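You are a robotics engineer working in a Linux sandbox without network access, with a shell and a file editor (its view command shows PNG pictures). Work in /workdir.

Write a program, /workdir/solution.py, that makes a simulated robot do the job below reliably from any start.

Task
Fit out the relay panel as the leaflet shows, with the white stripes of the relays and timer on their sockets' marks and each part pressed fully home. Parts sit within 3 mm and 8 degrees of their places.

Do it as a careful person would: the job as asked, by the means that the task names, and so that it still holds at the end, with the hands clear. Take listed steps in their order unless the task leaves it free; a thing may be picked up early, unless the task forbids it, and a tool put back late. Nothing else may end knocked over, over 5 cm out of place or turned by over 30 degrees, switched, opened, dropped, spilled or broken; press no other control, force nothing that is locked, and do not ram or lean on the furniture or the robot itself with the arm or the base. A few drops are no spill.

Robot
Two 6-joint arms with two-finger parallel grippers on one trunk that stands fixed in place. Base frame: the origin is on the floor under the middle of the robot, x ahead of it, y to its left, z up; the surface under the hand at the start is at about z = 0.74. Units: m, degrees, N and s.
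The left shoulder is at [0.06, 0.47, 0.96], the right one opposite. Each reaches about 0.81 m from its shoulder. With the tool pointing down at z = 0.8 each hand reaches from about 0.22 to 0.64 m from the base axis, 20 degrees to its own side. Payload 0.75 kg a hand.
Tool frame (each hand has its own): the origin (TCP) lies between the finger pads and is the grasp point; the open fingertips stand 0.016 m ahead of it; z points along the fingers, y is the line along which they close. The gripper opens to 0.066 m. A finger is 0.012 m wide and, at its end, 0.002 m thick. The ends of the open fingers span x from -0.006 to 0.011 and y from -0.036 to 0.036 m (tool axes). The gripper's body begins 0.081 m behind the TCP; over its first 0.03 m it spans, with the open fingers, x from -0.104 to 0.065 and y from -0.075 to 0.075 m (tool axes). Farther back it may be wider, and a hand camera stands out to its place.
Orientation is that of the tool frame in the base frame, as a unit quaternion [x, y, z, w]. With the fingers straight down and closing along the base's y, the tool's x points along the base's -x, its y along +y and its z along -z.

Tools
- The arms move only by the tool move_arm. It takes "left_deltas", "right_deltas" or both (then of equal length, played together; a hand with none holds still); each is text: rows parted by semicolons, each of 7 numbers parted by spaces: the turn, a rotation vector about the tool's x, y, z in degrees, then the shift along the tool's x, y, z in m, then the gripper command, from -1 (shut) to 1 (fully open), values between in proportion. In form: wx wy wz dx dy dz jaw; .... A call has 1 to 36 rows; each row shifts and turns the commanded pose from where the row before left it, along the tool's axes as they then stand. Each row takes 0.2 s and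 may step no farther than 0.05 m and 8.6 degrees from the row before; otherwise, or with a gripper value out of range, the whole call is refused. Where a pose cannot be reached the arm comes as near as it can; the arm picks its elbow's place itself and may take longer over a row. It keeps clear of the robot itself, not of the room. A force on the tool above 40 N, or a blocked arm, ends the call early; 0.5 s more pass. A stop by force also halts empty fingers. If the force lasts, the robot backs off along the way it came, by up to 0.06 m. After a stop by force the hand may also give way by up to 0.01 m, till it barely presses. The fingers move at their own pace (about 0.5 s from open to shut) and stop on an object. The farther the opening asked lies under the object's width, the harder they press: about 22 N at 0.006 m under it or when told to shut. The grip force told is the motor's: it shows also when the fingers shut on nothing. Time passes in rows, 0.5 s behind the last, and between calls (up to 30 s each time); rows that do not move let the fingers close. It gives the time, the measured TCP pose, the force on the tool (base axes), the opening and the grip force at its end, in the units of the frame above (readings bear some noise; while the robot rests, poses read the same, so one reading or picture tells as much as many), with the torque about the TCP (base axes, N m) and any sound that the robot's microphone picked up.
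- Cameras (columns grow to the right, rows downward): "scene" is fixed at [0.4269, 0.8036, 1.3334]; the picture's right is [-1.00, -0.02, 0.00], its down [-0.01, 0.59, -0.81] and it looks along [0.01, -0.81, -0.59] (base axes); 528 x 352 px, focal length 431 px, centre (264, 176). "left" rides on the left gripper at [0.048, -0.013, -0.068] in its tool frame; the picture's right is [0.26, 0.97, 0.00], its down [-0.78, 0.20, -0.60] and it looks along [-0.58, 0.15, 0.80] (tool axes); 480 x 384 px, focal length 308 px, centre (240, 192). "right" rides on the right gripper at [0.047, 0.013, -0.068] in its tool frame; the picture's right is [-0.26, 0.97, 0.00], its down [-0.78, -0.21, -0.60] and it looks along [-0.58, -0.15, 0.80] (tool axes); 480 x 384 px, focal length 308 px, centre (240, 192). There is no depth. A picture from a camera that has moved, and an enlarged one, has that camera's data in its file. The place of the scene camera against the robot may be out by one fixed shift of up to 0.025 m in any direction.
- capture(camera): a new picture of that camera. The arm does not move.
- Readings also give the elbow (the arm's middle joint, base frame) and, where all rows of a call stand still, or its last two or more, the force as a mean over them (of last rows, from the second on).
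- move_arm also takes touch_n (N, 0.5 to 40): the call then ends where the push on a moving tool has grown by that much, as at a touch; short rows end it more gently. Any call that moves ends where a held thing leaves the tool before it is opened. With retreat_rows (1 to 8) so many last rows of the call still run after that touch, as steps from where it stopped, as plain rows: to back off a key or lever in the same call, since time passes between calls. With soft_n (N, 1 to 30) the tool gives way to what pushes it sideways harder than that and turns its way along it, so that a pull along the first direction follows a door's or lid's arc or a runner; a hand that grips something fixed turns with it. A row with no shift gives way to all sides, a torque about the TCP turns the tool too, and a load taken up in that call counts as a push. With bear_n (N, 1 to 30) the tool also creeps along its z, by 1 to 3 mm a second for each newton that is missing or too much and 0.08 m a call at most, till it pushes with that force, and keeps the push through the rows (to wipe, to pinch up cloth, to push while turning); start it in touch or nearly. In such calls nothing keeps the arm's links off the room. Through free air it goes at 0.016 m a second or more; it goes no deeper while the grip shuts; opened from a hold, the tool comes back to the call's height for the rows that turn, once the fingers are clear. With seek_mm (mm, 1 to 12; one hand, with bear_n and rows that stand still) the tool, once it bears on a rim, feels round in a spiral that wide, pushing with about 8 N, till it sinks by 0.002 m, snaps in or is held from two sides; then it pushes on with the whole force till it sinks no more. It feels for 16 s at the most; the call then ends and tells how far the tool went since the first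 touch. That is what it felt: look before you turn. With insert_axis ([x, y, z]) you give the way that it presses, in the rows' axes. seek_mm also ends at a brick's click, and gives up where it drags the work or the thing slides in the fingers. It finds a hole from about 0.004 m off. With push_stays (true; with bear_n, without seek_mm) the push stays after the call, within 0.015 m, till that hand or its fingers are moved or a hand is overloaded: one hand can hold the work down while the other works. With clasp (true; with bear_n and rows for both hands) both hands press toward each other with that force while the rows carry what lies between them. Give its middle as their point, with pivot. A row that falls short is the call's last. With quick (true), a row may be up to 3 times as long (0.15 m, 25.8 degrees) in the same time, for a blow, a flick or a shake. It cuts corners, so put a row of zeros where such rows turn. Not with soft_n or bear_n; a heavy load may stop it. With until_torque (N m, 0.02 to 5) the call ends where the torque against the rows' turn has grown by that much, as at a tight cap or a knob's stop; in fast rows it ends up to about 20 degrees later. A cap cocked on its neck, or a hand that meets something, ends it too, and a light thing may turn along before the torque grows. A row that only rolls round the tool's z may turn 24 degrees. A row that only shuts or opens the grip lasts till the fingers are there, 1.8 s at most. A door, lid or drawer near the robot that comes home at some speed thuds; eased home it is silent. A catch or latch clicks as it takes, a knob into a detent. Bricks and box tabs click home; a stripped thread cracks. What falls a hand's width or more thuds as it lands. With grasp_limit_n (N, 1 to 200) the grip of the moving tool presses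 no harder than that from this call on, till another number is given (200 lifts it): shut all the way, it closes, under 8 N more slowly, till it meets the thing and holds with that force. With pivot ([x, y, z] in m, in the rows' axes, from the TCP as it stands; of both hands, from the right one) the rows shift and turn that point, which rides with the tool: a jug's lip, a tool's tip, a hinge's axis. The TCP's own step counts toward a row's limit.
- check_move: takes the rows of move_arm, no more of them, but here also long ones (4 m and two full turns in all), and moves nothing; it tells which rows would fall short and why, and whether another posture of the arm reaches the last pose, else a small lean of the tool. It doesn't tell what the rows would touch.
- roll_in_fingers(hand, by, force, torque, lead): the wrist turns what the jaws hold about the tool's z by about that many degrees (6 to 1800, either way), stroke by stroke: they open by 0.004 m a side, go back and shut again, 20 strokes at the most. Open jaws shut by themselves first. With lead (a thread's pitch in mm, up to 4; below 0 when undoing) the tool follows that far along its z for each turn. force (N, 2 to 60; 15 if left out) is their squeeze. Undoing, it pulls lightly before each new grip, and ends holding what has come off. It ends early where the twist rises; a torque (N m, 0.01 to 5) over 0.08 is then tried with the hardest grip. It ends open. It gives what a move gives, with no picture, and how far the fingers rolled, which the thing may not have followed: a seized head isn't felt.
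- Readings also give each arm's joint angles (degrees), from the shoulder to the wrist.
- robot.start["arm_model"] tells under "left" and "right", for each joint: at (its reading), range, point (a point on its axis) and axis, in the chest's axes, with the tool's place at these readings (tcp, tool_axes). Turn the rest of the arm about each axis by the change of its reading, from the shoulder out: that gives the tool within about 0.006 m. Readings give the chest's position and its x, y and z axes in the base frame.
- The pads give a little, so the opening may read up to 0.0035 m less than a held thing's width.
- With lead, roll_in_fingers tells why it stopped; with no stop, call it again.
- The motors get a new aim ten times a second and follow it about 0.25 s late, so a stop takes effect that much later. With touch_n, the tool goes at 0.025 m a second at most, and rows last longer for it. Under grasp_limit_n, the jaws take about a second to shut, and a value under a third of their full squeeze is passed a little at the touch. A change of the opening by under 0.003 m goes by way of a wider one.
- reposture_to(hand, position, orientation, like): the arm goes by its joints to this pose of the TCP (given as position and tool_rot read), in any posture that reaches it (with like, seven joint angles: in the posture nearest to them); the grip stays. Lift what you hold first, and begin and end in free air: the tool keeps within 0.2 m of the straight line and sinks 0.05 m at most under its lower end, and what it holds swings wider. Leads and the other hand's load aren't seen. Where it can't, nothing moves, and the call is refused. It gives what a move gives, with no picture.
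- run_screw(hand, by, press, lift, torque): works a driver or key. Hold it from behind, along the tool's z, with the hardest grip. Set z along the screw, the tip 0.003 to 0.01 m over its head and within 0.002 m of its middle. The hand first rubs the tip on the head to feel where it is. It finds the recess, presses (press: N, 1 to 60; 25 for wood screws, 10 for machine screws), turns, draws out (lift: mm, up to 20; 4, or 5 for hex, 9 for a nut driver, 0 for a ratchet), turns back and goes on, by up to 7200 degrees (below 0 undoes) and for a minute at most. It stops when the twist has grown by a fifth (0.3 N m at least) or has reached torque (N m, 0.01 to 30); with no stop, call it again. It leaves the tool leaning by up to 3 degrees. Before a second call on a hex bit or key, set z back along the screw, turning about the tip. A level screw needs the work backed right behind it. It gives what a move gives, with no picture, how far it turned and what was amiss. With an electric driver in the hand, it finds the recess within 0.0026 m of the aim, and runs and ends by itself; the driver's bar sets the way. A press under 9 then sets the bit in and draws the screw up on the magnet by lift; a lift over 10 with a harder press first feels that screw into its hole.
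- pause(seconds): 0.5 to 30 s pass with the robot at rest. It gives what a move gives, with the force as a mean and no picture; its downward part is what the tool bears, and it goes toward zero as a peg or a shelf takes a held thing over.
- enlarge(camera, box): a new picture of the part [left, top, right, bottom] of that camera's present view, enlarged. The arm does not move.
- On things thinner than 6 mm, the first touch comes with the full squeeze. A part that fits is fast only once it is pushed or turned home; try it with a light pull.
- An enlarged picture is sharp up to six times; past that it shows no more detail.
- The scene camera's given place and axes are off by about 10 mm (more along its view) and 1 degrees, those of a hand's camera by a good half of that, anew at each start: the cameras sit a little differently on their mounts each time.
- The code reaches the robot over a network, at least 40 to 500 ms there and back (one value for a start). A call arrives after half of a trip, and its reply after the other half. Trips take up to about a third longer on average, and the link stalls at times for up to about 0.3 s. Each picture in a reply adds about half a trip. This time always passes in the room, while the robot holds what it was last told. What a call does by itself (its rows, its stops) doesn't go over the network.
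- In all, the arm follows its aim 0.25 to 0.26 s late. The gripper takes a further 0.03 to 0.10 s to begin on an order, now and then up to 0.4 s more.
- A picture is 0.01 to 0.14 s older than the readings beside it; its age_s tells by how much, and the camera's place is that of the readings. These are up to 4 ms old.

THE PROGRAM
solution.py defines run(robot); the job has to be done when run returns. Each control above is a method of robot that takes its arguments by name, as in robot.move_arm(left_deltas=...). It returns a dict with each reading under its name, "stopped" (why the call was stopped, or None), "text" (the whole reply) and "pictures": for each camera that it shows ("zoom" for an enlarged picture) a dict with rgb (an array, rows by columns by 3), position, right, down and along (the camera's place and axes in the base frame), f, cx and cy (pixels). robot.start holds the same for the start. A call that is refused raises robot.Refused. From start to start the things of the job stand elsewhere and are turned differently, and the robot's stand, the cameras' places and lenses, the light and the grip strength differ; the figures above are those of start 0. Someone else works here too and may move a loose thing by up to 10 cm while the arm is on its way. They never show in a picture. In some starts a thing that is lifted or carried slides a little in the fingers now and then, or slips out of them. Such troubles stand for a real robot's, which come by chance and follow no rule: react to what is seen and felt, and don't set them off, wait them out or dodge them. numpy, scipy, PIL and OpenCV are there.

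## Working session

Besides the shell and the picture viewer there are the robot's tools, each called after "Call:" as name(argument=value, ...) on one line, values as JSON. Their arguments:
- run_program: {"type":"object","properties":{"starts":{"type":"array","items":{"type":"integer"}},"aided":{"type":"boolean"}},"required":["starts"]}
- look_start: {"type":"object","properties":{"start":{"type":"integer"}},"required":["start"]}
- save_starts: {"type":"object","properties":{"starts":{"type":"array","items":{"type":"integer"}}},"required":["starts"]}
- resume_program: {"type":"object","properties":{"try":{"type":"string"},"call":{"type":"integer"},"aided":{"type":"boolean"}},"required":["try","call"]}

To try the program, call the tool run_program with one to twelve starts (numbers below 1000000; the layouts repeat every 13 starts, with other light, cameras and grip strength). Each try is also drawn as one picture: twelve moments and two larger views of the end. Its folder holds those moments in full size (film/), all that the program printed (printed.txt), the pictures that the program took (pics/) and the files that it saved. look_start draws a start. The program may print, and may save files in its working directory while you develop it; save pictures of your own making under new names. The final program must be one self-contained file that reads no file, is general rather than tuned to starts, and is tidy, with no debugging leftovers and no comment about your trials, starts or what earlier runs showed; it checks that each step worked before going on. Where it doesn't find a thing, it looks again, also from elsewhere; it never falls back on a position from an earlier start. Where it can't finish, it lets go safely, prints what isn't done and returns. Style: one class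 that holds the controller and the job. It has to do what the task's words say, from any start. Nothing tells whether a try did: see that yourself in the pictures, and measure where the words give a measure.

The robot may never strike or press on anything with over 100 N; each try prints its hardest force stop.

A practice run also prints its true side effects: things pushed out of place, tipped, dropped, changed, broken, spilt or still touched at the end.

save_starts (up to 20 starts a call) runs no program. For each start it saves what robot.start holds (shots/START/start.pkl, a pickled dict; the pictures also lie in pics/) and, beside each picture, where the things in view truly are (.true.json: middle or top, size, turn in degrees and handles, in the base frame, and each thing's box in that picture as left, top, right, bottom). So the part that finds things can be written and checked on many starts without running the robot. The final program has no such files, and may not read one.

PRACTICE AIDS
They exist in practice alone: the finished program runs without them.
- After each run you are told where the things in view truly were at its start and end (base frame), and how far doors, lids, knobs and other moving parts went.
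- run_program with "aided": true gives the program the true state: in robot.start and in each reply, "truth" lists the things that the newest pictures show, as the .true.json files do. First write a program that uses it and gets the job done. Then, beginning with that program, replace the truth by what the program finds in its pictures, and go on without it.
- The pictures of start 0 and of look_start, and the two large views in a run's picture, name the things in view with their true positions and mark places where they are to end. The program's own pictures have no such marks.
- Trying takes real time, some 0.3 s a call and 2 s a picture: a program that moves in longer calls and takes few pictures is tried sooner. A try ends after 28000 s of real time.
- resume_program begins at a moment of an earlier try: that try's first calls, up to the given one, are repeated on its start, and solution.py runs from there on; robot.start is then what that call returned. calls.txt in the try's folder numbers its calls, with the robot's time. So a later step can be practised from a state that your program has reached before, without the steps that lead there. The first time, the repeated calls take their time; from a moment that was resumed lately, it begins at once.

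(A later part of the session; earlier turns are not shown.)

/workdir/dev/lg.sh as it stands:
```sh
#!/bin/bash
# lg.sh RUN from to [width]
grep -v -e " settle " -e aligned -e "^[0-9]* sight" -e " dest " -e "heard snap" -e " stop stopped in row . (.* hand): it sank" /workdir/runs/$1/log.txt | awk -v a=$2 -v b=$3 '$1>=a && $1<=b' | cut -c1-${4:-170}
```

```bash
cd /workdir && sed -n 400,710p src/g_control.py
```

```text
        """The opening, made wider where there is room for that; at a cover the fingertips stay over its top."""
        more = np.array([0.014, 0.007, 0]) * (0.3 if part["kind"]["shape"] == "cover" else 1)
        openings = np.minimum(opening + more, FULL_OPENING)
        return openings[crowding(margins_of(self.heights(part))[1:], np.array([tool] * 3), openings).argmin()]

    def take(self, move):
        """Makes sure that the part is still in its place, grips and lifts it."""
        hand, part = move["hand"], move["part"]
        self.at_work = hand
        self.travel(hand, hover_pose(hand, move["tool"], self.heights()))
        self.set_jaws(hand, FULL_OPENING)
        view = self.look(hand, middle_of(part))
        frame, outline = spotted(part, unblocked(view, middle_of(part), others(self.parts, part)))
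        self.seen("hover", {**part, "pose": frame, "outline": outline}, [view], part)
        if outline < 0.52 or norm(offset(part["pose"], frame)[:3]) > 0.007:
            raise RuntimeError("the part isn't where it was")
        goal = frame @ inverse(part["pose"]) @ move["tool"]
        way = finger_plane(goal)
        self.jaws[hand] = self.widest(move["tool"], move["opening"], part)
        within = 0.0012 if self.jaws[hand] == move["opening"] else 0.002
        top = (apply(frame, part["kind"]["fine"]["corners"]) @ way).max()
        gate = pose(at=way * (top + 0.007 - (apply(goal, hand_points(self.jaws[hand])[:20]) @ way).min())) @ goal
        self.steer(hand, shift(z=np.array([34, 34, 26, 16, 7, 0, 0]) * MM) @ gate)
        self.settle(hand, gate, within, 5, way=way)
        self.steer(hand, between(gate, pose(at=0.004 * way) @ goal, [0.25, 0.5, 0.75, 1, 1]))
        aside, height = self.miss(hand, goal, way=way)
        self.bias[hand][:3] -= 0.7 * aside + way * np.clip(height - 0.004, -0.004, 0)
        self.steer(hand, [goal] * 2)
        self.settle(hand, goal, within, 2, way=way)
        self.set_jaws(hand, 0)
        lag = offset(goal, self.tool(hand))[:3]
        self.note("shut", self.opening(hand) * 1e3, move["width"] * 1e3, lag * 1e3, self.reading[hand + "_grasp_force"])
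        if not -0.006 < self.opening(hand) - move["width"] < 0.005 or lag[2] < -0.007:
            raise RuntimeError("the jaws didn't shut on the part as they should")
        part["in_hand"] = pose(at=lag * [-1, 0, -1]) @ inverse(move["grasp"])
        self.held, part["taken_at"] = part, move["tool"]
        self.rise(hand)
        self.check_hold(hand)

    def check_hold(self, hand):
        """Keeps track of the held part, and lets it drop out of the books if it has left the fingers."""
        self.held["pose"] = self.tool(hand) @ self.held["in_hand"]
        if self.opening(hand) < 0.006 or "left the tool" in str(self.reading["stopped"]):
            self.held = None
            raise RuntimeError("the part slipped out of the fingers")

    def watch(self, hand, frame):
        """Takes the other hand to where it sees, from the side, the held part's foot when that is at this pose."""
        points = apply(frame, self.held["kind"]["rough"]["points"])
        foot = points[np.argsort(points[:, 2])[:len(points) // 2]]
        other, tool = OTHER[hand], frame @ inverse(self.held["in_hand"])
        cost, goal = lookout(other, self.tool(other), foot[::len(foot) // 20], self.heights(), self.clutter,
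                             apply(tool, CAMERA[None]), 33, NEAR + (0.6,), (tool, self.opening(hand)))
        if cost < np.inf:
            self.travel(other, goal)
            self.set_jaws(other, FULL_OPENING)
        return cost < np.inf

    def measure(self, hand, watched):
        """Finds how the part lies in the fingers, with this hand's camera and, if it watches, the other's."""
        self.check_hold(hand)
        part, tool, views = self.held, self.tool(hand), [self.aligned(self.look(hand))]
        if watched:
            views.append(self.aligned(self.look(OTHER[hand], middle_of(part) - 0.02 * UP, 0.17)))
        views = [unblocked(view, middle_of(part), others(self.parts, part)) for view in views]
        support, frame = fit_in_hand(part, tool, views)
        self.seen("measure", {**part, "pose": frame, "outline": support}, views, part)
        if support > 0.45 + 0.1 * ramp(norm(offset(part["pose"], frame) * [10, 10, 10, 1, 1, 1]), 0.1, 0.3):
            part.update(with_stripe({**part, "pose": frame}, views))
            part["in_hand"] = inverse(tool) @ part["pose"]

    def deliver(self, move):
        """Brings the held part to its seat or its rest and lets go of it."""
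        hand, part, failed, aimed_at = move["hand"], move["part"], [], []
        for _ in range(7):
            target = destination(move, failed, aimed_at)
            entry = ENTRY[part["kind"]["shape"]] if lowest(part["kind"], target["pose"]) > TABLE + MM else 0
            self.travel(hand, shift(z=entry + 0.038) @ target["pose"] @ inverse(part["in_hand"]))
            self.check_hold(hand)
            watched = self.watch(hand, shift(z=entry + 0.01) @ target["pose"])
            self.measure(hand, watched)
            aimed_at = [target["pose"]]
            target = destination(move, failed, aimed_at)
            above = shift(z=entry + 0.008) @ target["pose"]
            change = offset(self.tool(hand), above @ inverse(part["in_hand"]))
            if norm(change[:3]) > 0.06 or norm(change[3:]) > np.radians(20):
                continue
            self.steer(hand, shift(z=np.array([30, 24, 14, 6, 0, 0]) * MM) @ above @ inverse(part["in_hand"]))
            self.settle(hand, above @ inverse(part["in_hand"]), 0.002, 3, part["in_hand"][:3, 3])
            if not entry:
                self.set_down(hand, target)
            if not entry or self.insert(hand, target, watched):
                if not target["home"]:
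                    self.relax(hand)
                self.let_go(hand)
                return
            failed.append(target["pose"])
            self.rise(hand)
        raise RuntimeError("the part doesn't go in")

    def set_down(self, hand, target):
        """Lowers the held part on to the bench."""
        goal = target["pose"] @ inverse(self.held["in_hand"])
        self.steer(hand, shift(z=np.array([5, 3, 1, 0]) * MM) @ goal)
        self.settle(hand, shift(z=-MM) @ goal, 0.02, 3)
        self.note("set down", self.miss(hand, goal)[1] * 1e3)

    def insert(self, hand, target, watched):
        """Feels the held part into its hole and, at its seat, pushes it home; tells whether it has entered."""
        part, latched = self.held, self.latched
        self.measure(hand, watched)
        above = shift(z=ENTRY[part["kind"]["shape"]] + 0.008) @ target["pose"]
        self.steer(hand, [above @ inverse(part["in_hand"])] * 2)
        self.settle(hand, above @ inverse(part["in_hand"]), 0.0012, 4, part["in_hand"][:3, 3])
        self.note("pre", offset(target["pose"], self.tool(hand) @ part["in_hand"]) * U)
        self.play(hand, [self.aim[hand]] * 3, bear_n=18 if target["home"] else 5, seek_mm=4,
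                  insert_axis=(-self.tool(hand)[2, :3]).tolist())
        self.note("seek", self.latched > latched, offset(target["pose"], self.tool(hand) @ part["in_hand"]) * U)
        if self.latched > latched:
            part["in_hand"] = inverse(self.tool(hand)) @ target["pose"]
        else:
            self.measure(hand, watched)
            if not entered(part, target):
                return False
        if target["home"] and (self.latched <= latched or part["kind"]["shape"] in ("plug", "relay")):
            self.push(hand, target["pose"] @ inverse(part["in_hand"]), 19)
        part["snapped"] = self.latched > latched
        return True

    def push(self, hand, goal, most):
        """Pushes straight down toward a pose, with up to `most` newtons, and eases off again."""
        drift = np.zeros(3)
        for depth in np.arange(4, 80, 5) * MM:
            aside, height = self.miss(hand, goal)
            drift -= 0.4 * aside
            order = self.order_for(hand, pose(at=drift) @ pushing(hand, shift(z=height) @ goal, depth))
            ran = self.play(hand, [order] * 2)
            self.note("  push", depth * 1e3, aside[:2] * 1e3, height * 1e3, self.reading[hand + "_wrist_force"], False)
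            if not ran or height < -0.004 or self.reading[hand + "_wrist_force"][2] > most:
                break
        self.bias[hand] = np.zeros(6)
        self.play(hand, [self.order_for(hand, self.tool(hand))] * 2)

    def let_go(self, hand):
        """Opens the jaws and lifts the hand off the part."""
        part, tool = self.held, self.tool(hand)
        part["pose"], self.held = tool @ part["in_hand"], None
        self.set_jaws(hand, self.widest(tool, self.opening(hand) + 0.002 + RELEASE, part))
        self.rise(hand)

    def poise(self, hand, touch):
        """Brings the shut fingertips to rest just over a pose; gives that pose as put right by sight of the panel."""
        self.at_work = hand
        self.travel(hand, shift(z=0.04 + max(-headroom(self.heights(), touch, hand_points(FULL_OPENING)), 0)) @ touch)
        self.set_jaws(hand, 0)
        view = self.look(hand)
        touch = view["camera"] @ inverse(self.aligned(view)["camera"]) @ touch
        self.steer(hand, shift(z=np.array([40, 32, 22, 14, 9, 9]) * MM) @ touch)
        self.settle(hand, shift(z=0.009) @ touch, 0.0012, 4, TIP)
        return touch

    def drag(self, part):
        """Drags a part that no grasp reaches to a better place, with the shut fingertips on its top."""
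        hand, path = drag_plan(part, self.heights(part))
        self.note("drag", hand, path[0, :3, 3] * 1e3, path[-1, :3, 3] * 1e3)
        path = self.poise(hand, path[0]) @ inverse(path[0]) @ path
        start = self.tool(hand)[:3, 3]
        for goal in path[:0:-3][::-1]:
            way = np.outer(np.r_[np.zeros(6), np.linspace(0, 1, 9), 1], -self.miss(hand, goal, TIP)[0])
            self.play(hand, pose(at=way) @ self.aim[hand], bear_n=2, insert_axis=(-self.tool(hand)[2, :3]).tolist())
            self.note("  dragged", (self.tool(hand) - goal)[:3, 3] * 1e3, self.reading[hand + "_wrist_force"])
            if self.reading["stopped"] or norm(self.miss(hand, goal, TIP)[0]) > 0.018:
                break
        part["pose"] = pose(at=(self.tool(hand)[:3, 3] - start) * [1, 1, 0]) @ part["pose"]
        self.rise(hand)

    def press(self, part, seated):
        """Presses a part that stands in its seat home, with the shut fingertips."""
        part["presses"] = part.get("presses", 0) + 1
        self.note("PRESS", *np.multiply(off_seat(part, seated), (1e3, 1e3, 1)), part.get("snapped"))
        hand, goal = press_plan(seated, margins_of(self.heights(part)))
        touch, latched = self.poise(hand, pose(at=middle_of(part) - middle_of(seated)) @ goal), self.latched
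        self.steer(hand, shift(z=np.array([6, 4, 3, 3]) * MM) @ touch)
        self.push(hand, pose(at=middle_of(seated) - middle_of(part)) @ touch, 23)
        part["snapped"] = part.get("snapped") or self.latched > latched
        self.rise(hand)

    def recover(self):
        """After a mishap: puts back what is still held, frees the fingers and lifts the hand."""
        hand = self.at_work
        if hand is None:
            return
        if self.held:
            with contextlib.suppress(RuntimeError):
                self.check_hold(hand)
                self.rise(hand)
                self.travel(hand, shift(z=0.04) @ self.held["taken_at"])
                self.steer(hand, shift(z=np.array([30, 20, 12, 6, 3, 3]) * MM) @ self.held["taken_at"])
        if self.held:
            self.relax(hand)
            self.let_go(hand)
        else:
            self.set_jaws(hand, min(max(self.jaws[hand], self.opening(hand) + PLAY), FULL_OPENING))
            self.rise(hand)

    # ------------------------------------------------------------ the job

    def advance(self, to_do, part):
        """Does one thing toward filling the first of these seats, in which this part, if any, already stands."""
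        move = None
        if not part or part.get("presses", 0) >= 3:
            move = next_move(to_do, self.parts, np.maximum(self.fixed, self.clutter), self.panel)
            part = move["part"]
            self.note("==== MOVE", part["kind"]["colour"], part["kind"]["shape"], move["cost"], move.get("hand"), middle_of(part))
            part.update(moves=part.get("moves", 0) + 1, presses=0, snapped=False)
        try:
            if not move:
                self.press(part, to_do[0])
            elif move["cost"] == np.inf:
                self.drag(part)
            else:
                self.take(move)
                self.deliver(move)
            part["failed"] = []
        except self.mishaps as mishap:
            print(f"{name_of(part['kind'])}: {mishap}")
            self.note("MISHAP", mishap)
            if move and "tool" in move:
                part.setdefault("failed", []).append(move["tool"])
            self.recover()
        self.at_work = None
        self.follow(part)

    def refasten(self):
        """If a fitted part was heard to come loose, presses one after the other, the nearest first, till one snaps."""
        for part in sorted(self.fitted, key=lambda part: norm(self.jolted - middle_of(part)).min()):
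            if self.latched >= len(self.fitted):
                return
            try:
                self.press(part, part)
            except self.mishaps:
                self.recover()
            self.at_work = None
        if self.latched < len(self.fitted):
            print("A part was not heard to latch, though all that can be reached were pressed again.")
            self.latched = len(self.fitted)

    def fill(self, to_do):
        """Works at the first of these seats till a part is seen to be home in it; tells whether one is."""
        seated, searches = to_do[0], self.searches
        for attempts_left in range(12, -1, -1):
            self.note("step", len(to_do))
            loose = [part for part in self.parts if part["kind"] is seated["kind"] and not part.get("home")]
            part = next((part for part in loose if entered(part, seated)), None)
            if part and is_home(part, seated):
                self.note("off seat", *np.multiply(off_seat(part, seated), (1e3, 1e3, 1)), part.get("snapped"))
                part.update(seated)
                self.refasten()
                return True
            if not attempts_left or not (loose or self.searches < searches + 3):
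                break
            try:
                self.refasten()
                if loose:
                    self.advance(to_do, part)
                else:
                    self.search_bench()
            except self.mishaps as mishap:
                print(f"{name_of(seated['kind'])}: {mishap}")
                self.note("OUTER MISHAP", mishap)
        return False

    def work(self, to_do):
        """Fills these seats in turn. One that gives trouble is put off, once, to the end of its step."""
        put_off = []
        while to_do:
            done, seated, to_do = self.fill(to_do), to_do[0], to_do[1:]
            if not done:
                if any(seated is other for other in put_off):
                    raise RuntimeError(f"the {name_of(seated['kind'])} can't be fitted")
                put_off.append(seated)
                to_do.insert(sum(other["kind"]["shape"] == seated["kind"]["shape"] for other in to_do), seated)

    def fit_out(self):
        """Does the whole job, takes the hands clear and prints what is left undone."""
        try:
            self.map_bench(self.find_panel())
            if lacking(self.parts):
                self.search_bench()
            self.work(self.seats)
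        except self.mishaps as mishap:
            print("Stopped:", mishap)
            with contextlib.suppress(*self.mishaps):
                self.recover()
        for hand in SIDE:
            with contextlib.suppress(*self.mishaps):
                self.travel(hand, forward(hand, PARKED - [50 * SIDE[hand], 0, 0, 0, 0, 0]))
        names = [name_of(kind) for kind in lacking(self.fitted)]
        print("Not fitted: " + ", ".join(names) if names else "All parts are fitted.")

    def note(self, *words):
        pass

    def seen(self, *things):
        pass


def run(robot):
    PanelFitter(robot).fit_out()
```

```bash
cd /workdir && cp -r src keep/src038 && for d in runs/038_*; do echo "== $d"; grep -E "MISHAP|drag |PRESS|STOPPED|pop|thud|END" $d/log.txt | cut -c1-170; done
```

```text
== runs/038_start133
1442 MISHAP the part slipped out of the fingers
1908 END cpu 242 real 2460 home 14
== runs/038_start134
2028 END cpu 224 real 2539 home 14
== runs/038_start135
1380 PRESS 0.75 1.67 2.00 False
1564 PRESS 1.70 0.80 3.11 False
1869 END cpu 209 real 2301 home 14
== runs/038_start136
1856 END cpu 156 real 2214 home 14
== runs/038_start137
1731 PRESS 2.50 3.46 4.53 False
1846 END cpu 142 real 2233 home 14
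== runs/038_start138
1002 PRESS 0.05 1.32 0.43 True
1461 END cpu 118 real 1842 home 14
== runs/038_start139
887 heard pop
982 PRESS 0.00 0.00 0.00 True
1011 PRESS 0.00 0.00 0.00 True
1011 PRESS 0.00 0.00 0.00 True
1681 END cpu 129 real 1979 home 14
== runs/038_start140
1922 END cpu 198 real 2320 home 14
== runs/038_start141
1294 STOPPED stopped in row 5 (left hand): the force on the tool passed its limit at 40 N (the readings are from after the []
1300 STOPPED stopped in row 5 (left hand): the force on the tool passed its limit at 40 N (the readings are from after the []
1300 MISHAP stopped in row 5 (left hand): the force on the tool passed its limit at 40 N (the readings are from after the stop); the commanded pose is now the measured on
1415 PRESS 0.46 1.04 1.93 True
2164 STOPPED None ["right hand out of reach, approached as far as the arm can: row 1 (row 1: the arm can't take that pose from this posture; short by 0.0 m and 3.0 degree
2182 END cpu 171 real 2474 home 14
== runs/038_start142
882 PRESS 0.78 1.10 2.57 True
1308 STOPPED stopped in row 6 (left hand): the held thing left the tool; the commanded pose is now the measured one []
1308 MISHAP stopped in row 6 (left hand): the held thing left the tool; the commanded pose is now the measured one
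1726 END cpu 143 real 2066 home 14
== runs/038_start144
462 MISHAP the jaws didn't shut on the part as they should
1114 drag left [626.5 97.2 767.5] [675.5 237.2 767.5]
1518 STOPPED stopped in row 1 (left hand): the held thing left the tool; the commanded pose is now the measured one []
1518 MISHAP stopped in row 1 (left hand): the held thing left the tool; the commanded pose is now the measured one
2298 END cpu 158 real 2498 home 14
== runs/038_start157
946 drag left [626.5 99.2 767.4] [675.5 239.2 767.4]
1805 END cpu 163 real 2193 home 14
```

View /workdir/runs/038_start144/film.png

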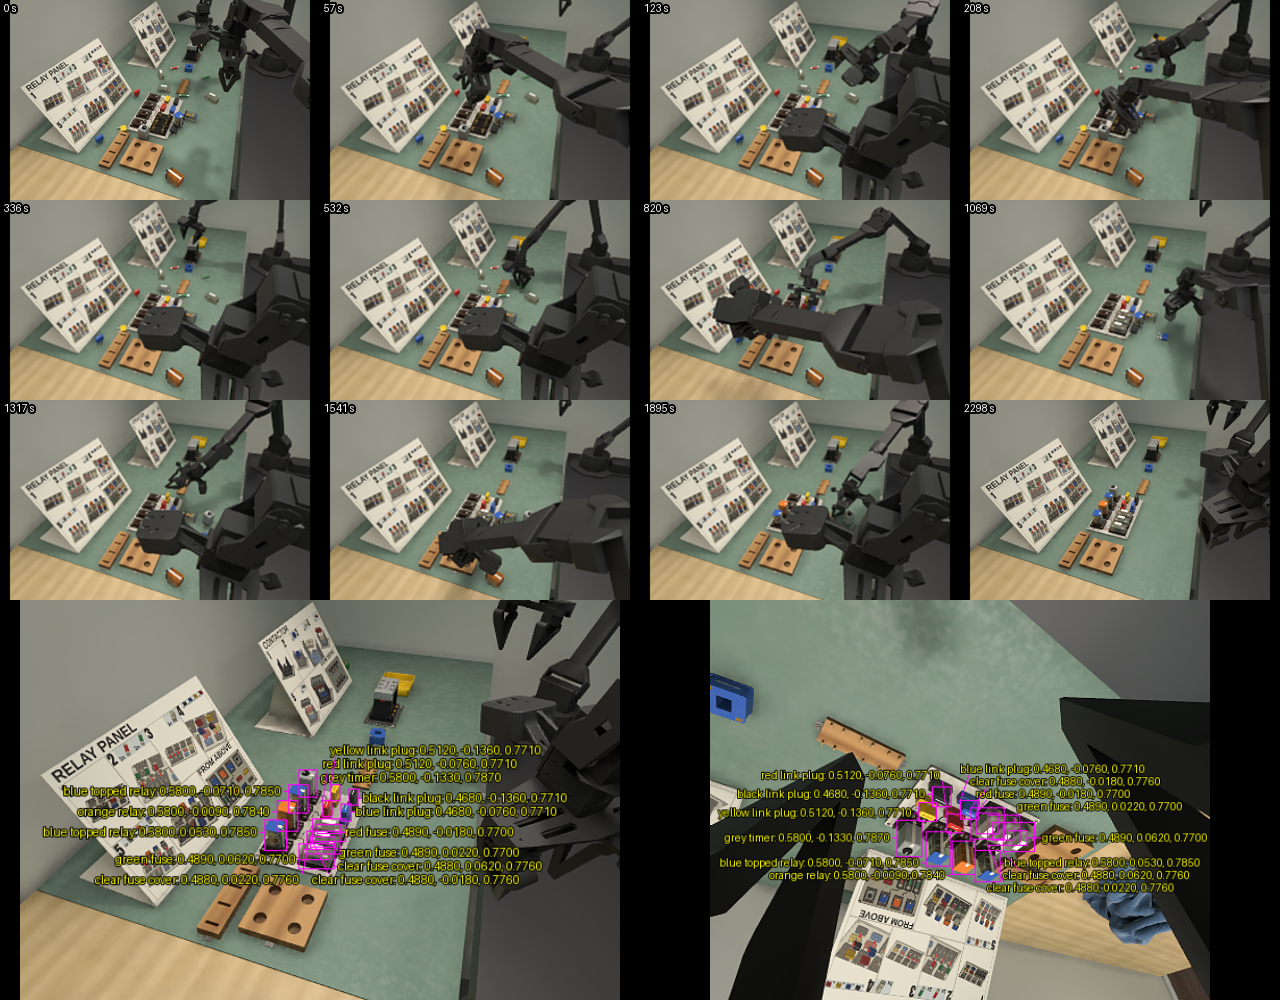

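```bash
cd /workdir && dev/lg.sh 038_start139 860 1050 150 | grep -v -E "aligned|settle" | head -70; echo ......; dev/lg.sh 038_start141 1220 1420 170 | grep -v -E "aligned|settle" | head -70
```

```text
876 in seat [113, 114] yelP g 0.91 o 0.79 moved [ 0.1 0.2 -0.2] 0 
876 off seat 0.27 0.05 0.26 True
876 ==== MOVE blue plug 5.24 right [512.9 14.5 748. ] call 396 cpu 91 real 1071
881 hover [115] bluP g 1.24 o 0.79 moved [0.3 0.2 0.6] 0 
887 heard pop
888 shut 30.00 31.00 [ 0.3 -3.6 -1.5] 33.10
901 measure [116, 117] bluP g 1.24 o 0.79 moved [-1.7 -0.3 -1. ] 1 
904 measure [118, 119] bluP g 1.24 o 0.79 moved [ 0.2 -0.1 0.3] 0 
907 pre [ 0.3 0.7 20.3 0. -0.3 -0.1]
911 seek False [-1.5 -0.7 3.7 -0.3 1.1 -0.1]
911 measure [120, 121] bluP g 1.24 o 0.69 moved [-5.4 -0.3 2. ] 17 
932 measure [122, 123] bluP g 1.24 o 0.69 moved [ 0.7 -1.6 -5.2] 16 
950 measure [124, 125] bluP g 1.24 o 0.79 moved [-0.1 -1.5 -0.4] 0 
954 measure [126, 127] bluP g 1.24 o 0.79 moved [0.5 0.2 0.4] 0 
956 pre [-0.7 -0.9 23.6 -0.2 -0.3 -0.2]
960 seek True [-0.8 -0.4 -0.2 -0.3 0.7 -0.3]
962 push 4.00 [0. 0.] 0.00 [1.9, 0.5, 0.7] False
963 push 9.00 [-0.1 -0.1] 0.10 [0.2, 0.6, 4.6] False
964 push 14.00 [-0. -0.1] 0.08 [0.8, 1.3, 8.3] False
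965 push 19.00 [ 0.1 -0. ] 0.07 [5.1, 3.1, 8.0] False
966 push 24.00 [-0. -0.1] 0.16 [5.1, 4.0, 11.1] False
967 push 29.00 [-0. -0.1] 0.16 [4.5, 3.3, 16.6] False
968 push 34.00 [ 0.1 -0.1] 0.06 [4.2, 3.3, 20.1] False
982 in seat [128, 129] bluP g 1.02 o 0.82 moved [0.1 0.1 0.4] 179 
982 off seat 0.12 0.46 0.62 True
982 PRESS 0.00 0.00 0.00 True
1001 push 4.00 [1.1 0.6] 1.38 [6.2, 6.1, 6.7] False
1002 push 9.00 [1.1 0.5] 1.12 [6.8, 7.1, 8.6] False
1003 push 14.00 [1. 0.5] 1.14 [2.5, 1.3, 10.7] False
1004 push 19.00 [0.4 0.3] 1.35 [3.2, 1.4, 11.8] False
1005 push 24.00 [-0.2 -0.4] 1.52 [4.8, 4.9, 14.7] False
1006 push 29.00 [-0.2 -0.4] 1.42 [3.6, 3.8, 17.4] False
1007 push 34.00 [-0.2 -0.4] 1.32 [7.6, 6.9, 23.0] False
1008 push 39.00 [-0.2 -0.4] 1.23 [6.9, 5.3, 27.2] False
1011 PRESS 0.00 0.00 0.00 True
1011 PRESS 0.00 0.00 0.00 True
1023 push 4.00 [-0.3 0.2] 4.38 [1.8, 3.1, 2.8] False
1024 push 9.00 [-1.9 -1.1] 2.37 [-1.2, -2.3, 5.3] False
1025 push 14.00 [-1.9 -1. ] 2.28 [-5.8, -5.4, 10.3] False
1026 push 19.00 [-1.8 -0.9] 2.08 [-6.5, -7.2, 13.6] False
1027 push 24.00 [-1.7 -0.8] 1.97 [-3.3, -3.2, 17.7] False
1028 push 29.00 [-1.7 -0.8] 1.97 [-6.8, -6.7, 20.6] False
1029 push 34.00 [-1.6 -0.8] 1.86 [-6.1, -4.6, 21.8] False
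1030 push 39.00 [-1.6 -0.8] 1.87 [-4.4, -3.7, 26.5] False
1033 ==== MOVE black plug 1.97 right [ 664.2 -149.9 758.4] call 487 cpu 94 real 1250
1038 hover [132] blaP g 1.17 o 0.81 moved [-0. -0.3 0.3] 0 
1046 shut 12.00 13.00 [-0.4 0.1 0. ] 33.10
......
1222 measure [144, 145] yelP g 1.08 o 0.74 moved [ 0.4 0.3 -0.2] 0 
1223 pre [-0. 0.2 19.8 0.2 0.1 0.1]
1227 seek False [-0.4 -0.5 4.6 -1. -0. 0. ]
1227 measure [146, 147] yelP g 1.08 o 0.75 moved [-0.2 -0.4 0.2] 1 
1228 push 4.00 [0.3 0. ] 4.82 [6.4, 1.8, 0.6] False
1229 push 9.00 [ 0.1 -0.1] 4.78 [5.7, 1.5, 1.7] False
1230 push 14.00 [ 0. -0.1] 4.76 [3.0, 1.9, 4.0] False
1231 push 19.00 [-0. -0.1] 4.77 [-2.1, -0.1, 6.2] False
1233 push 24.00 [-0. 0.1] 4.62 [-0.9, 0.7, 9.9] False
1234 push 29.00 [-0.2 -0.1] 4.52 [0.4, 1.7, 9.4] False
1235 push 34.00 [-0.1 -0.1] 4.30 [3.5, 1.7, 11.8] False
1236 push 39.00 [-0.2 -0.1] 4.07 [3.8, 3.4, 13.4] False
1237 push 44.00 [-0.3 -0.2] 3.86 [2.2, 3.8, 13.1] False
1238 push 49.00 [-0.6 -0.9] 1.06 [4.5, 2.4, 17.4] False
1239 push 54.00 [-0.3 -0.6] -0.07 [2.5, 2.0, 20.5] False
1252 in seat [148, 149] yelP g 0.87 o 0.80 moved [ 0.5 0.2 -0. ] 179 
1252 off seat 0.27 0.22 0.77 True
1252 ==== MOVE blue plug 3.26 left [718.3 301.7 757.2] call 584 cpu 122 real 1531
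1259 hover [150] bluP g 1.14 o 0.79 moved [0.3 0. 1.8] 0 
1266 shut 29.80 31.00 [0.8 0.1 2.4] 33.00
1281 measure [151, 152] bluP g 1.14 o 0.69 moved [-0.3 -0. -3.2] 0 
1286 measure [153, 154] bluP g 1.14 o 0.75 moved [-0.4 -0.3 0.4] 2 
1288 pre [ 0.2 -0.2 12. 0.8 0.7 0.2]
1291 seek False [ 0.2 -0.8 5.2 1.7 1. 0.4]
1291 measure [155, 156] bluP g 1.14 o 0.62 moved [ 1. 0.7 -2.3] 15 
1294 STOPPED stopped in row 5 (left hand): the force on the tool passed its limit at 40 N (the readings are from after the []
1300 STOPPED stopped in row 5 (left hand): the force on the tool passed its limit at 40 N (the readings are from after the []
1300 MISHAP stopped in row 5 (left hand): the force on the tool passed its limit at 40 N (the readings are from after the stop); the commanded pose is now the measured on
1310 relax [-9.3, 3.7, 4.5] 6.97
1312 relax [-8.4, 3.9, 2.8] 9.49
1314 relax [-2.6, -0.4, 2.9] 5.65
1315 relax [-2.7, 0.4, 1.1] 1.09
1328 inspect [157, 158] bluP g 1.12 o 0.79 moved [ 5.5 -1.8 -12.5] 102 
1328 ==== MOVE blue plug 6.37 left [720.1 310. 745.5] call 624 cpu 125 real 1613
1340 hover [159] bluP g 1.12 o 0.79 moved [ 1.5 -0.6 0.1] 0 
1351 shut 29.80 31.00 [-1. 2.2 1.7] 32.90
1367 measure [160, 161] bluP g 1.12 o 0.80 moved [-1.3 0.3 -1.2] 2 
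1370 measure [162, 163] bluP g 1.12 o 0.79 moved [ 0.4 -0.2 0.2] 1 
1373 pre [ 0.9 0.6 16.9 0. 0.5 0.2]
1376 seek False [ 1. -0.9 3.9 0.6 -1.5 -0.1]
1376 measure [164, 165] bluP g 1.12 o 0.64 moved [-0. 0.4 0.9] 2 
1378 push 4.00 [ 0.4 -0.9] 4.80 [4.6, -8.4, -2.2] False
1379 push 9.00 [1.6 0.4] 5.07 [6.2, -9.3, -0.4] False
1380 push 14.00 [1.4 0.5] 5.02 [6.3, -8.7, 0.4] False
1381 push 19.00 [1.3 0.6] 5.06 [5.8, -5.2, 3.2] False
1382 push 24.00 [1.1 0.7] 5.03 [4.0, -3.4, 4.1] False
1384 push 29.00 [0.8 0.7] 5.03 [5.6, -4.6, 6.3] False
1384 push 34.00 [0.7 0.7] 4.91 [5.2, -7.7, 9.0] False
1386 push 39.00 [0.7 0.8] 4.86 [7.9, -9.4, 9.3] False
1387 push 44.00 [0.7 0.8] 4.76 [5.8, -5.6, 12.3] False
1388 push 49.00 [0.4 1.2] 4.24 [4.7, -3.7, 13.8] False
1389 push 54.00 [-0.5 1.3] 2.60 [1.2, 2.1, 18.1] False
1390 push 59.00 [-0.5 0.9] 0.87 [1.4, 0.4, 20.0] False
1415 in seat [166, 167] bluP g 0.95 o 0.80 moved [ 0.6 -0.4 -0. ] 1 
1415 PRESS 0.46 1.04 1.93 True
```

```bash
cd /workdir && cat dev/lg.sh; grep -n -E "heard|PRESS" runs/038_start139/log.txt; for d in runs/038_*; do echo "$d snaps $(grep -c 'heard snap' $d/log.txt) other: $(grep heard $d/log.txt | grep -v 'heard snap$' | tr '\n' ';')"; done
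```

```text
#!/bin/bash
# lg.sh RUN from to [width]
grep -v -e " settle " -e aligned -e "^[0-9]* sight" -e " dest " -e "heard snap" -e " stop stopped in row . (.* hand): it sank" /workdir/runs/$1/log.txt | awk -v a=$2 -v b=$3 '$1>=a && $1<=b' | cut -c1-${4:-170}
68:424 heard snap
96:480 heard snap
120:543 heard snap
146:608 heard snap
170:669 heard snap
195:726 heard snap
218:782 heard snap
249:845 heard snap
268:887 heard pop
298:956 heard snap
312:982 PRESS 0.00 0.00 0.00 True
326:1011 PRESS 0.00 0.00 0.00 True
327:1011 PRESS 0.00 0.00 0.00 True
331:1022 heard snap
359:1069 heard snap
391:1150 heard snap
429:1244 heard snap
515:1487 heard snap
573:1646 heard snap
runs/038_start133 snaps 14 other: 
runs/038_start134 snaps 14 other: 
runs/038_start135 snaps 14 other: 
runs/038_start136 snaps 14 other: 
runs/038_start137 snaps 14 other: 
runs/038_start138 snaps 14 other: 
runs/038_start139 snaps 15 other: 887 heard pop;
runs/038_start140 snaps 14 other: 
runs/038_start141 snaps 14 other: 
runs/038_start142 snaps 14 other: 
runs/038_start144 snaps 14 other: 
runs/038_start157 snaps 14 other: 
```

```bash
cd /workdir && for d in runs/03[5-8]_*; do if grep -q "heard.*pop" $d/log.txt; then echo "== $d"; grep -v -e aligned $d/log.txt | grep -B6 -A3 "heard.*pop" | cut -c1-150; fi; done
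```

```text
== runs/035_start100
1807 ==== MOVE blue plug 5.90 right [513.1 15.4 747.8] call 645 cpu 225 real 1628
1813 hover [215] bluP g 1.11 o 0.76 moved [0.3 0.8 1.3] 0 err [-0.4 0.8 0.1] tilt 74 75 yaw -22.00 -21 
1816 settle [ 1.8 -1.1 0.2] 3.90 [ 0.3 -0.3 0.2]
1817 settle [ 1.1 -0.5 0.1] 0.26 [ 0.3 -0.3 0.1]
1820 settle [-1.3 -0.6 -0.1] 2.07 [ 0.1 0.3 -0. ]
1822 settle [ 0.1 1. -0. ] -0.78 [ 0.1 0.2 -0.3]
1822 heard pop
1823 shut 30.00 31.00 [ 0.4 -3. 1.3] 25.60
1825 dest 1.61 True
1839 measure [216, 217] bluP g 1.11 o 0.76 moved [-0.1 0.1 1.6] 1 err [0.3 0.2 0.2] tilt 1 0 yaw 90.00 90 
== runs/035_start103
969 stop stopped in row 3 (right hand): it sank and bears again, or is held from two sides; the commanded pose is now t []
969 seek True [-0.2 -0.5 -0.3 -1.3 0.2 -0.5]
969 relax [-4.2, -2.0, -1.7] 12.19
971 relax [1.7, 0.8, 0.7] 5.06
972 relax [4.6, 3.7, -1.2] 7.59
974 relax [-4.9, -4.4, 0.3] 7.50
977 heard pop
992 in seat [136, 137] greC g 1.19 o 0.80 moved [ 0.1 -0.3 1.7] 179 err [-0.3 -0.5 -0.6] tilt 0 0 yaw 89.00 -90 
992 PRESS 0.25 1.66 0.69 True
1000 settle [-0.4 1.4 0. ] 2.55 [ 0.4 0.1 -0.1]
== runs/035_start104
1384 settle [-0.7 -0.3 0. ] -1.52 [ 0.1 -0. 0.2]
1384 pre [ 0.7 0.3 25.5 -0.1 -0. -0.2]
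1384 heard snap
1388 stop stopped in row 3 (left hand): it sank and bears again, or is held from two sides; the commanded pose is now th []
1388 seek True [-0.6 -0.2 0.5 0.1 0.7 -0.2]
1388 relax [-0.1, -0.6, 4.2] 5.53
1388 heard pop
1390 relax [0.2, 0.0, -1.8] 2.09
1390 heard snap
1413 in seat [168, 169] greC g 1.13 o 0.81 moved [0.2 0.1 0.2] 179 err [ 0.1 0.2 -0.7] tilt 0 0 yaw -90.00 -90 
== runs/035_start105
592 pre [ 0.1 0.8 22.8 -0.1 0. 0.2]
592 heard snap
595 stop stopped in row 3 (right hand): it sank and bears again, or is held from two sides; the commanded pose is now t []
595 seek True [ 0. -0. -0. -0.3 0.1 0.1]
595 relax [-4.0, -4.4, -1.7] 7.84
596 relax [-1.6, -0.6, 0.7] 4.41
598 heard pop
621 in seat [87, 88] greC g 1.20 o 0.82 moved [-0.1 0.1 0.1] 0 err [ 0.3 0.1 -1.2] tilt 0 0 yaw 90.00 -90 
621 off seat 0.21 0.09 0.36 True
621 PRESS 0.00 0.00 0.00 True
--
685 pre [ 0.9 0.7 23.9 0.3 -0.2 0.2]
685 heard snap
688 stop stopped in row 3 (right hand): it sank and bears again, or is held from two sides; the commanded pose is now t []
688 seek True [ 0.1 0.1 0.5 -0.2 -0.2 0.4]
688 relax [-6.0, -3.6, -2.1] 13.31
690 relax [-0.9, -2.5, 0.1] 4.25
691 heard pop
703 in seat [95, 96] greC g 1.08 o 0.75 moved [-0.9 -0.4 4. ] 179 err [ 1.2 0.6 -1.4] tilt 7 4 yaw -90.00 -90 
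703 PRESS 1.21 3.92 4.04 True
715 settle [1.1 1.5 0. ] 2.77 [-0.3 0.2 -0.2]
--
770 pre [ 0.1 0.6 25.1 -0.1 -0.5 -0.4]
770 heard snap
773 stop stopped in row 3 (right hand): it sank and bears again, or is held from two sides; the commanded pose is now t []
773 seek True [-0.6 0.1 0.2 -0.1 0.3 -0.8]
773 relax [-3.8, -6.2, -1.8] 10.29
775 relax [0.6, -0.2, -1.6] 3.07
776 heard pop
793 in seat [105, 106] greC g 1.17 o 0.79 moved [0.3 0.1 1.8] 179 err [ 0.2 0.1 -0.4] tilt 0 0 yaw -90.00 -90 
793 PRESS 0.12 1.87 0.24 True
807 settle [ 0.9 -1. 0. ] 4.27 [0.2 0.1 0.3]
== runs/035_start98
636 pre [ 0.1 0.3 24.5 0.5 0. -0. ]
636 heard snap
640 stop stopped in row 3 (right hand): it sank and bears again, or is held from two sides; the commanded pose is now t []
640 seek True [ 0. -0.2 -0.5 0.3 -0.4 0. ]
640 relax [-4.7, -4.4, -3.7] 8.42
641 relax [2.2, 0.6, 1.7] 4.82
642 heard pop
664 in seat [92, 93] greC g 1.28 o 0.83 moved [-0.1 0.3 1.4] 179 err [-0.4 0. -0.9] tilt 0 0 yaw 90.00 -90 
664 PRESS 0.21 1.39 0.43 True
680 settle [ 0.2 -0.6 0. ] 2.69 [-0.1 0.4 0.1]
== runs/035_start99
594 pre [ 0.3 0.1 25.5 0.1 0. 0.2]
594 heard snap
600 stop stopped in row 3 (left hand): it sank and bears again, or is held from two sides; the commanded pose is now th []
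600 seek True [ 0.3 -0.6 0.3 -0.5 -0.9 -0.2]
600 relax [-2.6, 2.6, -4.5] 7.61
601 relax [0.0, -1.0, -0.4] 2.02
603 heard pop
620 in seat [87, 88] greC g 1.25 o 0.84 moved [-0.1 -0.4 1.6] 0 err [-0.3 -0.2 -0.7] tilt 0 0 yaw 89.00 -90 
620 PRESS 0.32 1.62 0.82 True
630 settle [-0.8 0.5 0. ] 2.81 [ 0.2 -0.1 -0.1]
== runs/036_start113
1218 hover [156] bluP g 1.12 o 0.78 moved [0.9 0.4 1.3] 0 err [0.4 0.3 0. ] tilt 74 75 yaw -22.00 -21 
1220 settle [ 1.1 -1.1 0.1] 4.10 [ 0.3 -0. 0.2]
1221 settle [ 0.3 -1.4 0.1] -1.07 [0.2 0.1 0.2]
1224 settle [ 0.1 -0.6 0. ] 1.94 [0.2 0.2 0.4]
1225 settle [1.9 0.7 0.1] 2.05 [0.4 0.1 0.4]
1228 shut 30.70 31.00 [-1.4 -7.7 -1.8] 33.50
1228 heard pop
1242 measure [157, 158] bluP g 1.12 o 0.76 moved [-1.4 0. -1.2] 5 err [-0.2 0. 0.1] tilt 3 3 yaw 94.00 93 
1244 settle [-3.8 -1.8 0. ] -0.42 [-0.2 -0.7 -0.4]
1246 settle [-1.2 -0.5 0. ] -0.49 [-0.3 -0.4 -0.3]
== runs/037_start121
1043 settle [1.3 1.1 0. ] 0.04 [ 0.2 -0. 0.1]
1044 settle [-0.1 0.3 0. ] -2.12 [0. 0.3 0. ]
1044 pre [-0.1 0.3 24.9 -0.3 0. -0. ]
1044 heard snap
1048 stop stopped in row 3 (right hand): it sank and bears again, or is held from two sides; the commanded pose is now t []
1048 seek True [ 0.2 0.2 0.1 0.8 -0.6 -0.4]
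1048 heard pop
1078 in seat [119, 120] greC g 1.19 o 0.81 moved [-0.1 0.1 0.3] 0 err [-0.2 -0.1 -1. ] tilt 0 0 yaw -91.00 -90 
1078 off seat 0.16 0.27 0.72 True
1078 PRESS 0.00 0.00 0.00 True
== runs/037_start126
895 off seat 0.29 0.03 0.30 True
895 ==== MOVE blue plug 4.50 right [512. 13.5 749.2] call 399 cpu 104 real 924
902 hover [117] bluP g 1.12 o 0.73 moved [0.3 0.9 1.4] 0 err [-0.9 -0.6 1.7] tilt 74 73 yaw -22.00 -20 
904 settle [0.1 0.2 0. ] 4.38 [ 0.1 -0.3 0.3]
906 settle [-1. -0.6 -0. ] -2.30 [-0. 0.2 0.3]
908 settle [-1.4 0.4 -0.1] -0.07 [0.1 0. 0.1]
908 heard pop
910 shut 30.10 31.00 [0.9 0.4 0.6] 23.20
922 measure [118, 119] bluP g 1.12 o 0.80 moved [ 0.6 -0.1 -0.9] 0 err [ 0.2 -0.6 -0.6] tilt 2 0 yaw 90.00 89 
925 settle [-1.9 -2.6 0. ] -0.28 [ 0.1 -0.5 0.2]
== runs/038_start139
876 off seat 0.27 0.05 0.26 True
876 ==== MOVE blue plug 5.24 right [512.9 14.5 748. ] call 396 cpu 91 real 1071
881 hover [115] bluP g 1.24 o 0.79 moved [0.3 0.2 0.6] 0 
883 settle [ 0.7 -2. 0.1] 2.66 [0.3 0.1 0.2]
884 settle [ 0.9 -1.7 0.1] 0.36 [0.3 0.1 0.2]
887 settle [-0.4 -1.1 -0. ] 0.98 [0.1 0.5 0.1]
887 heard pop
888 shut 30.00 31.00 [ 0.3 -3.6 -1.5] 33.10
901 measure [116, 117] bluP g 1.24 o 0.79 moved [-1.7 -0.3 -1. ] 1 
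904 settle [-1.3 0.1 0. ] 0.03 [-0.2 -0.1 -0.1]
```

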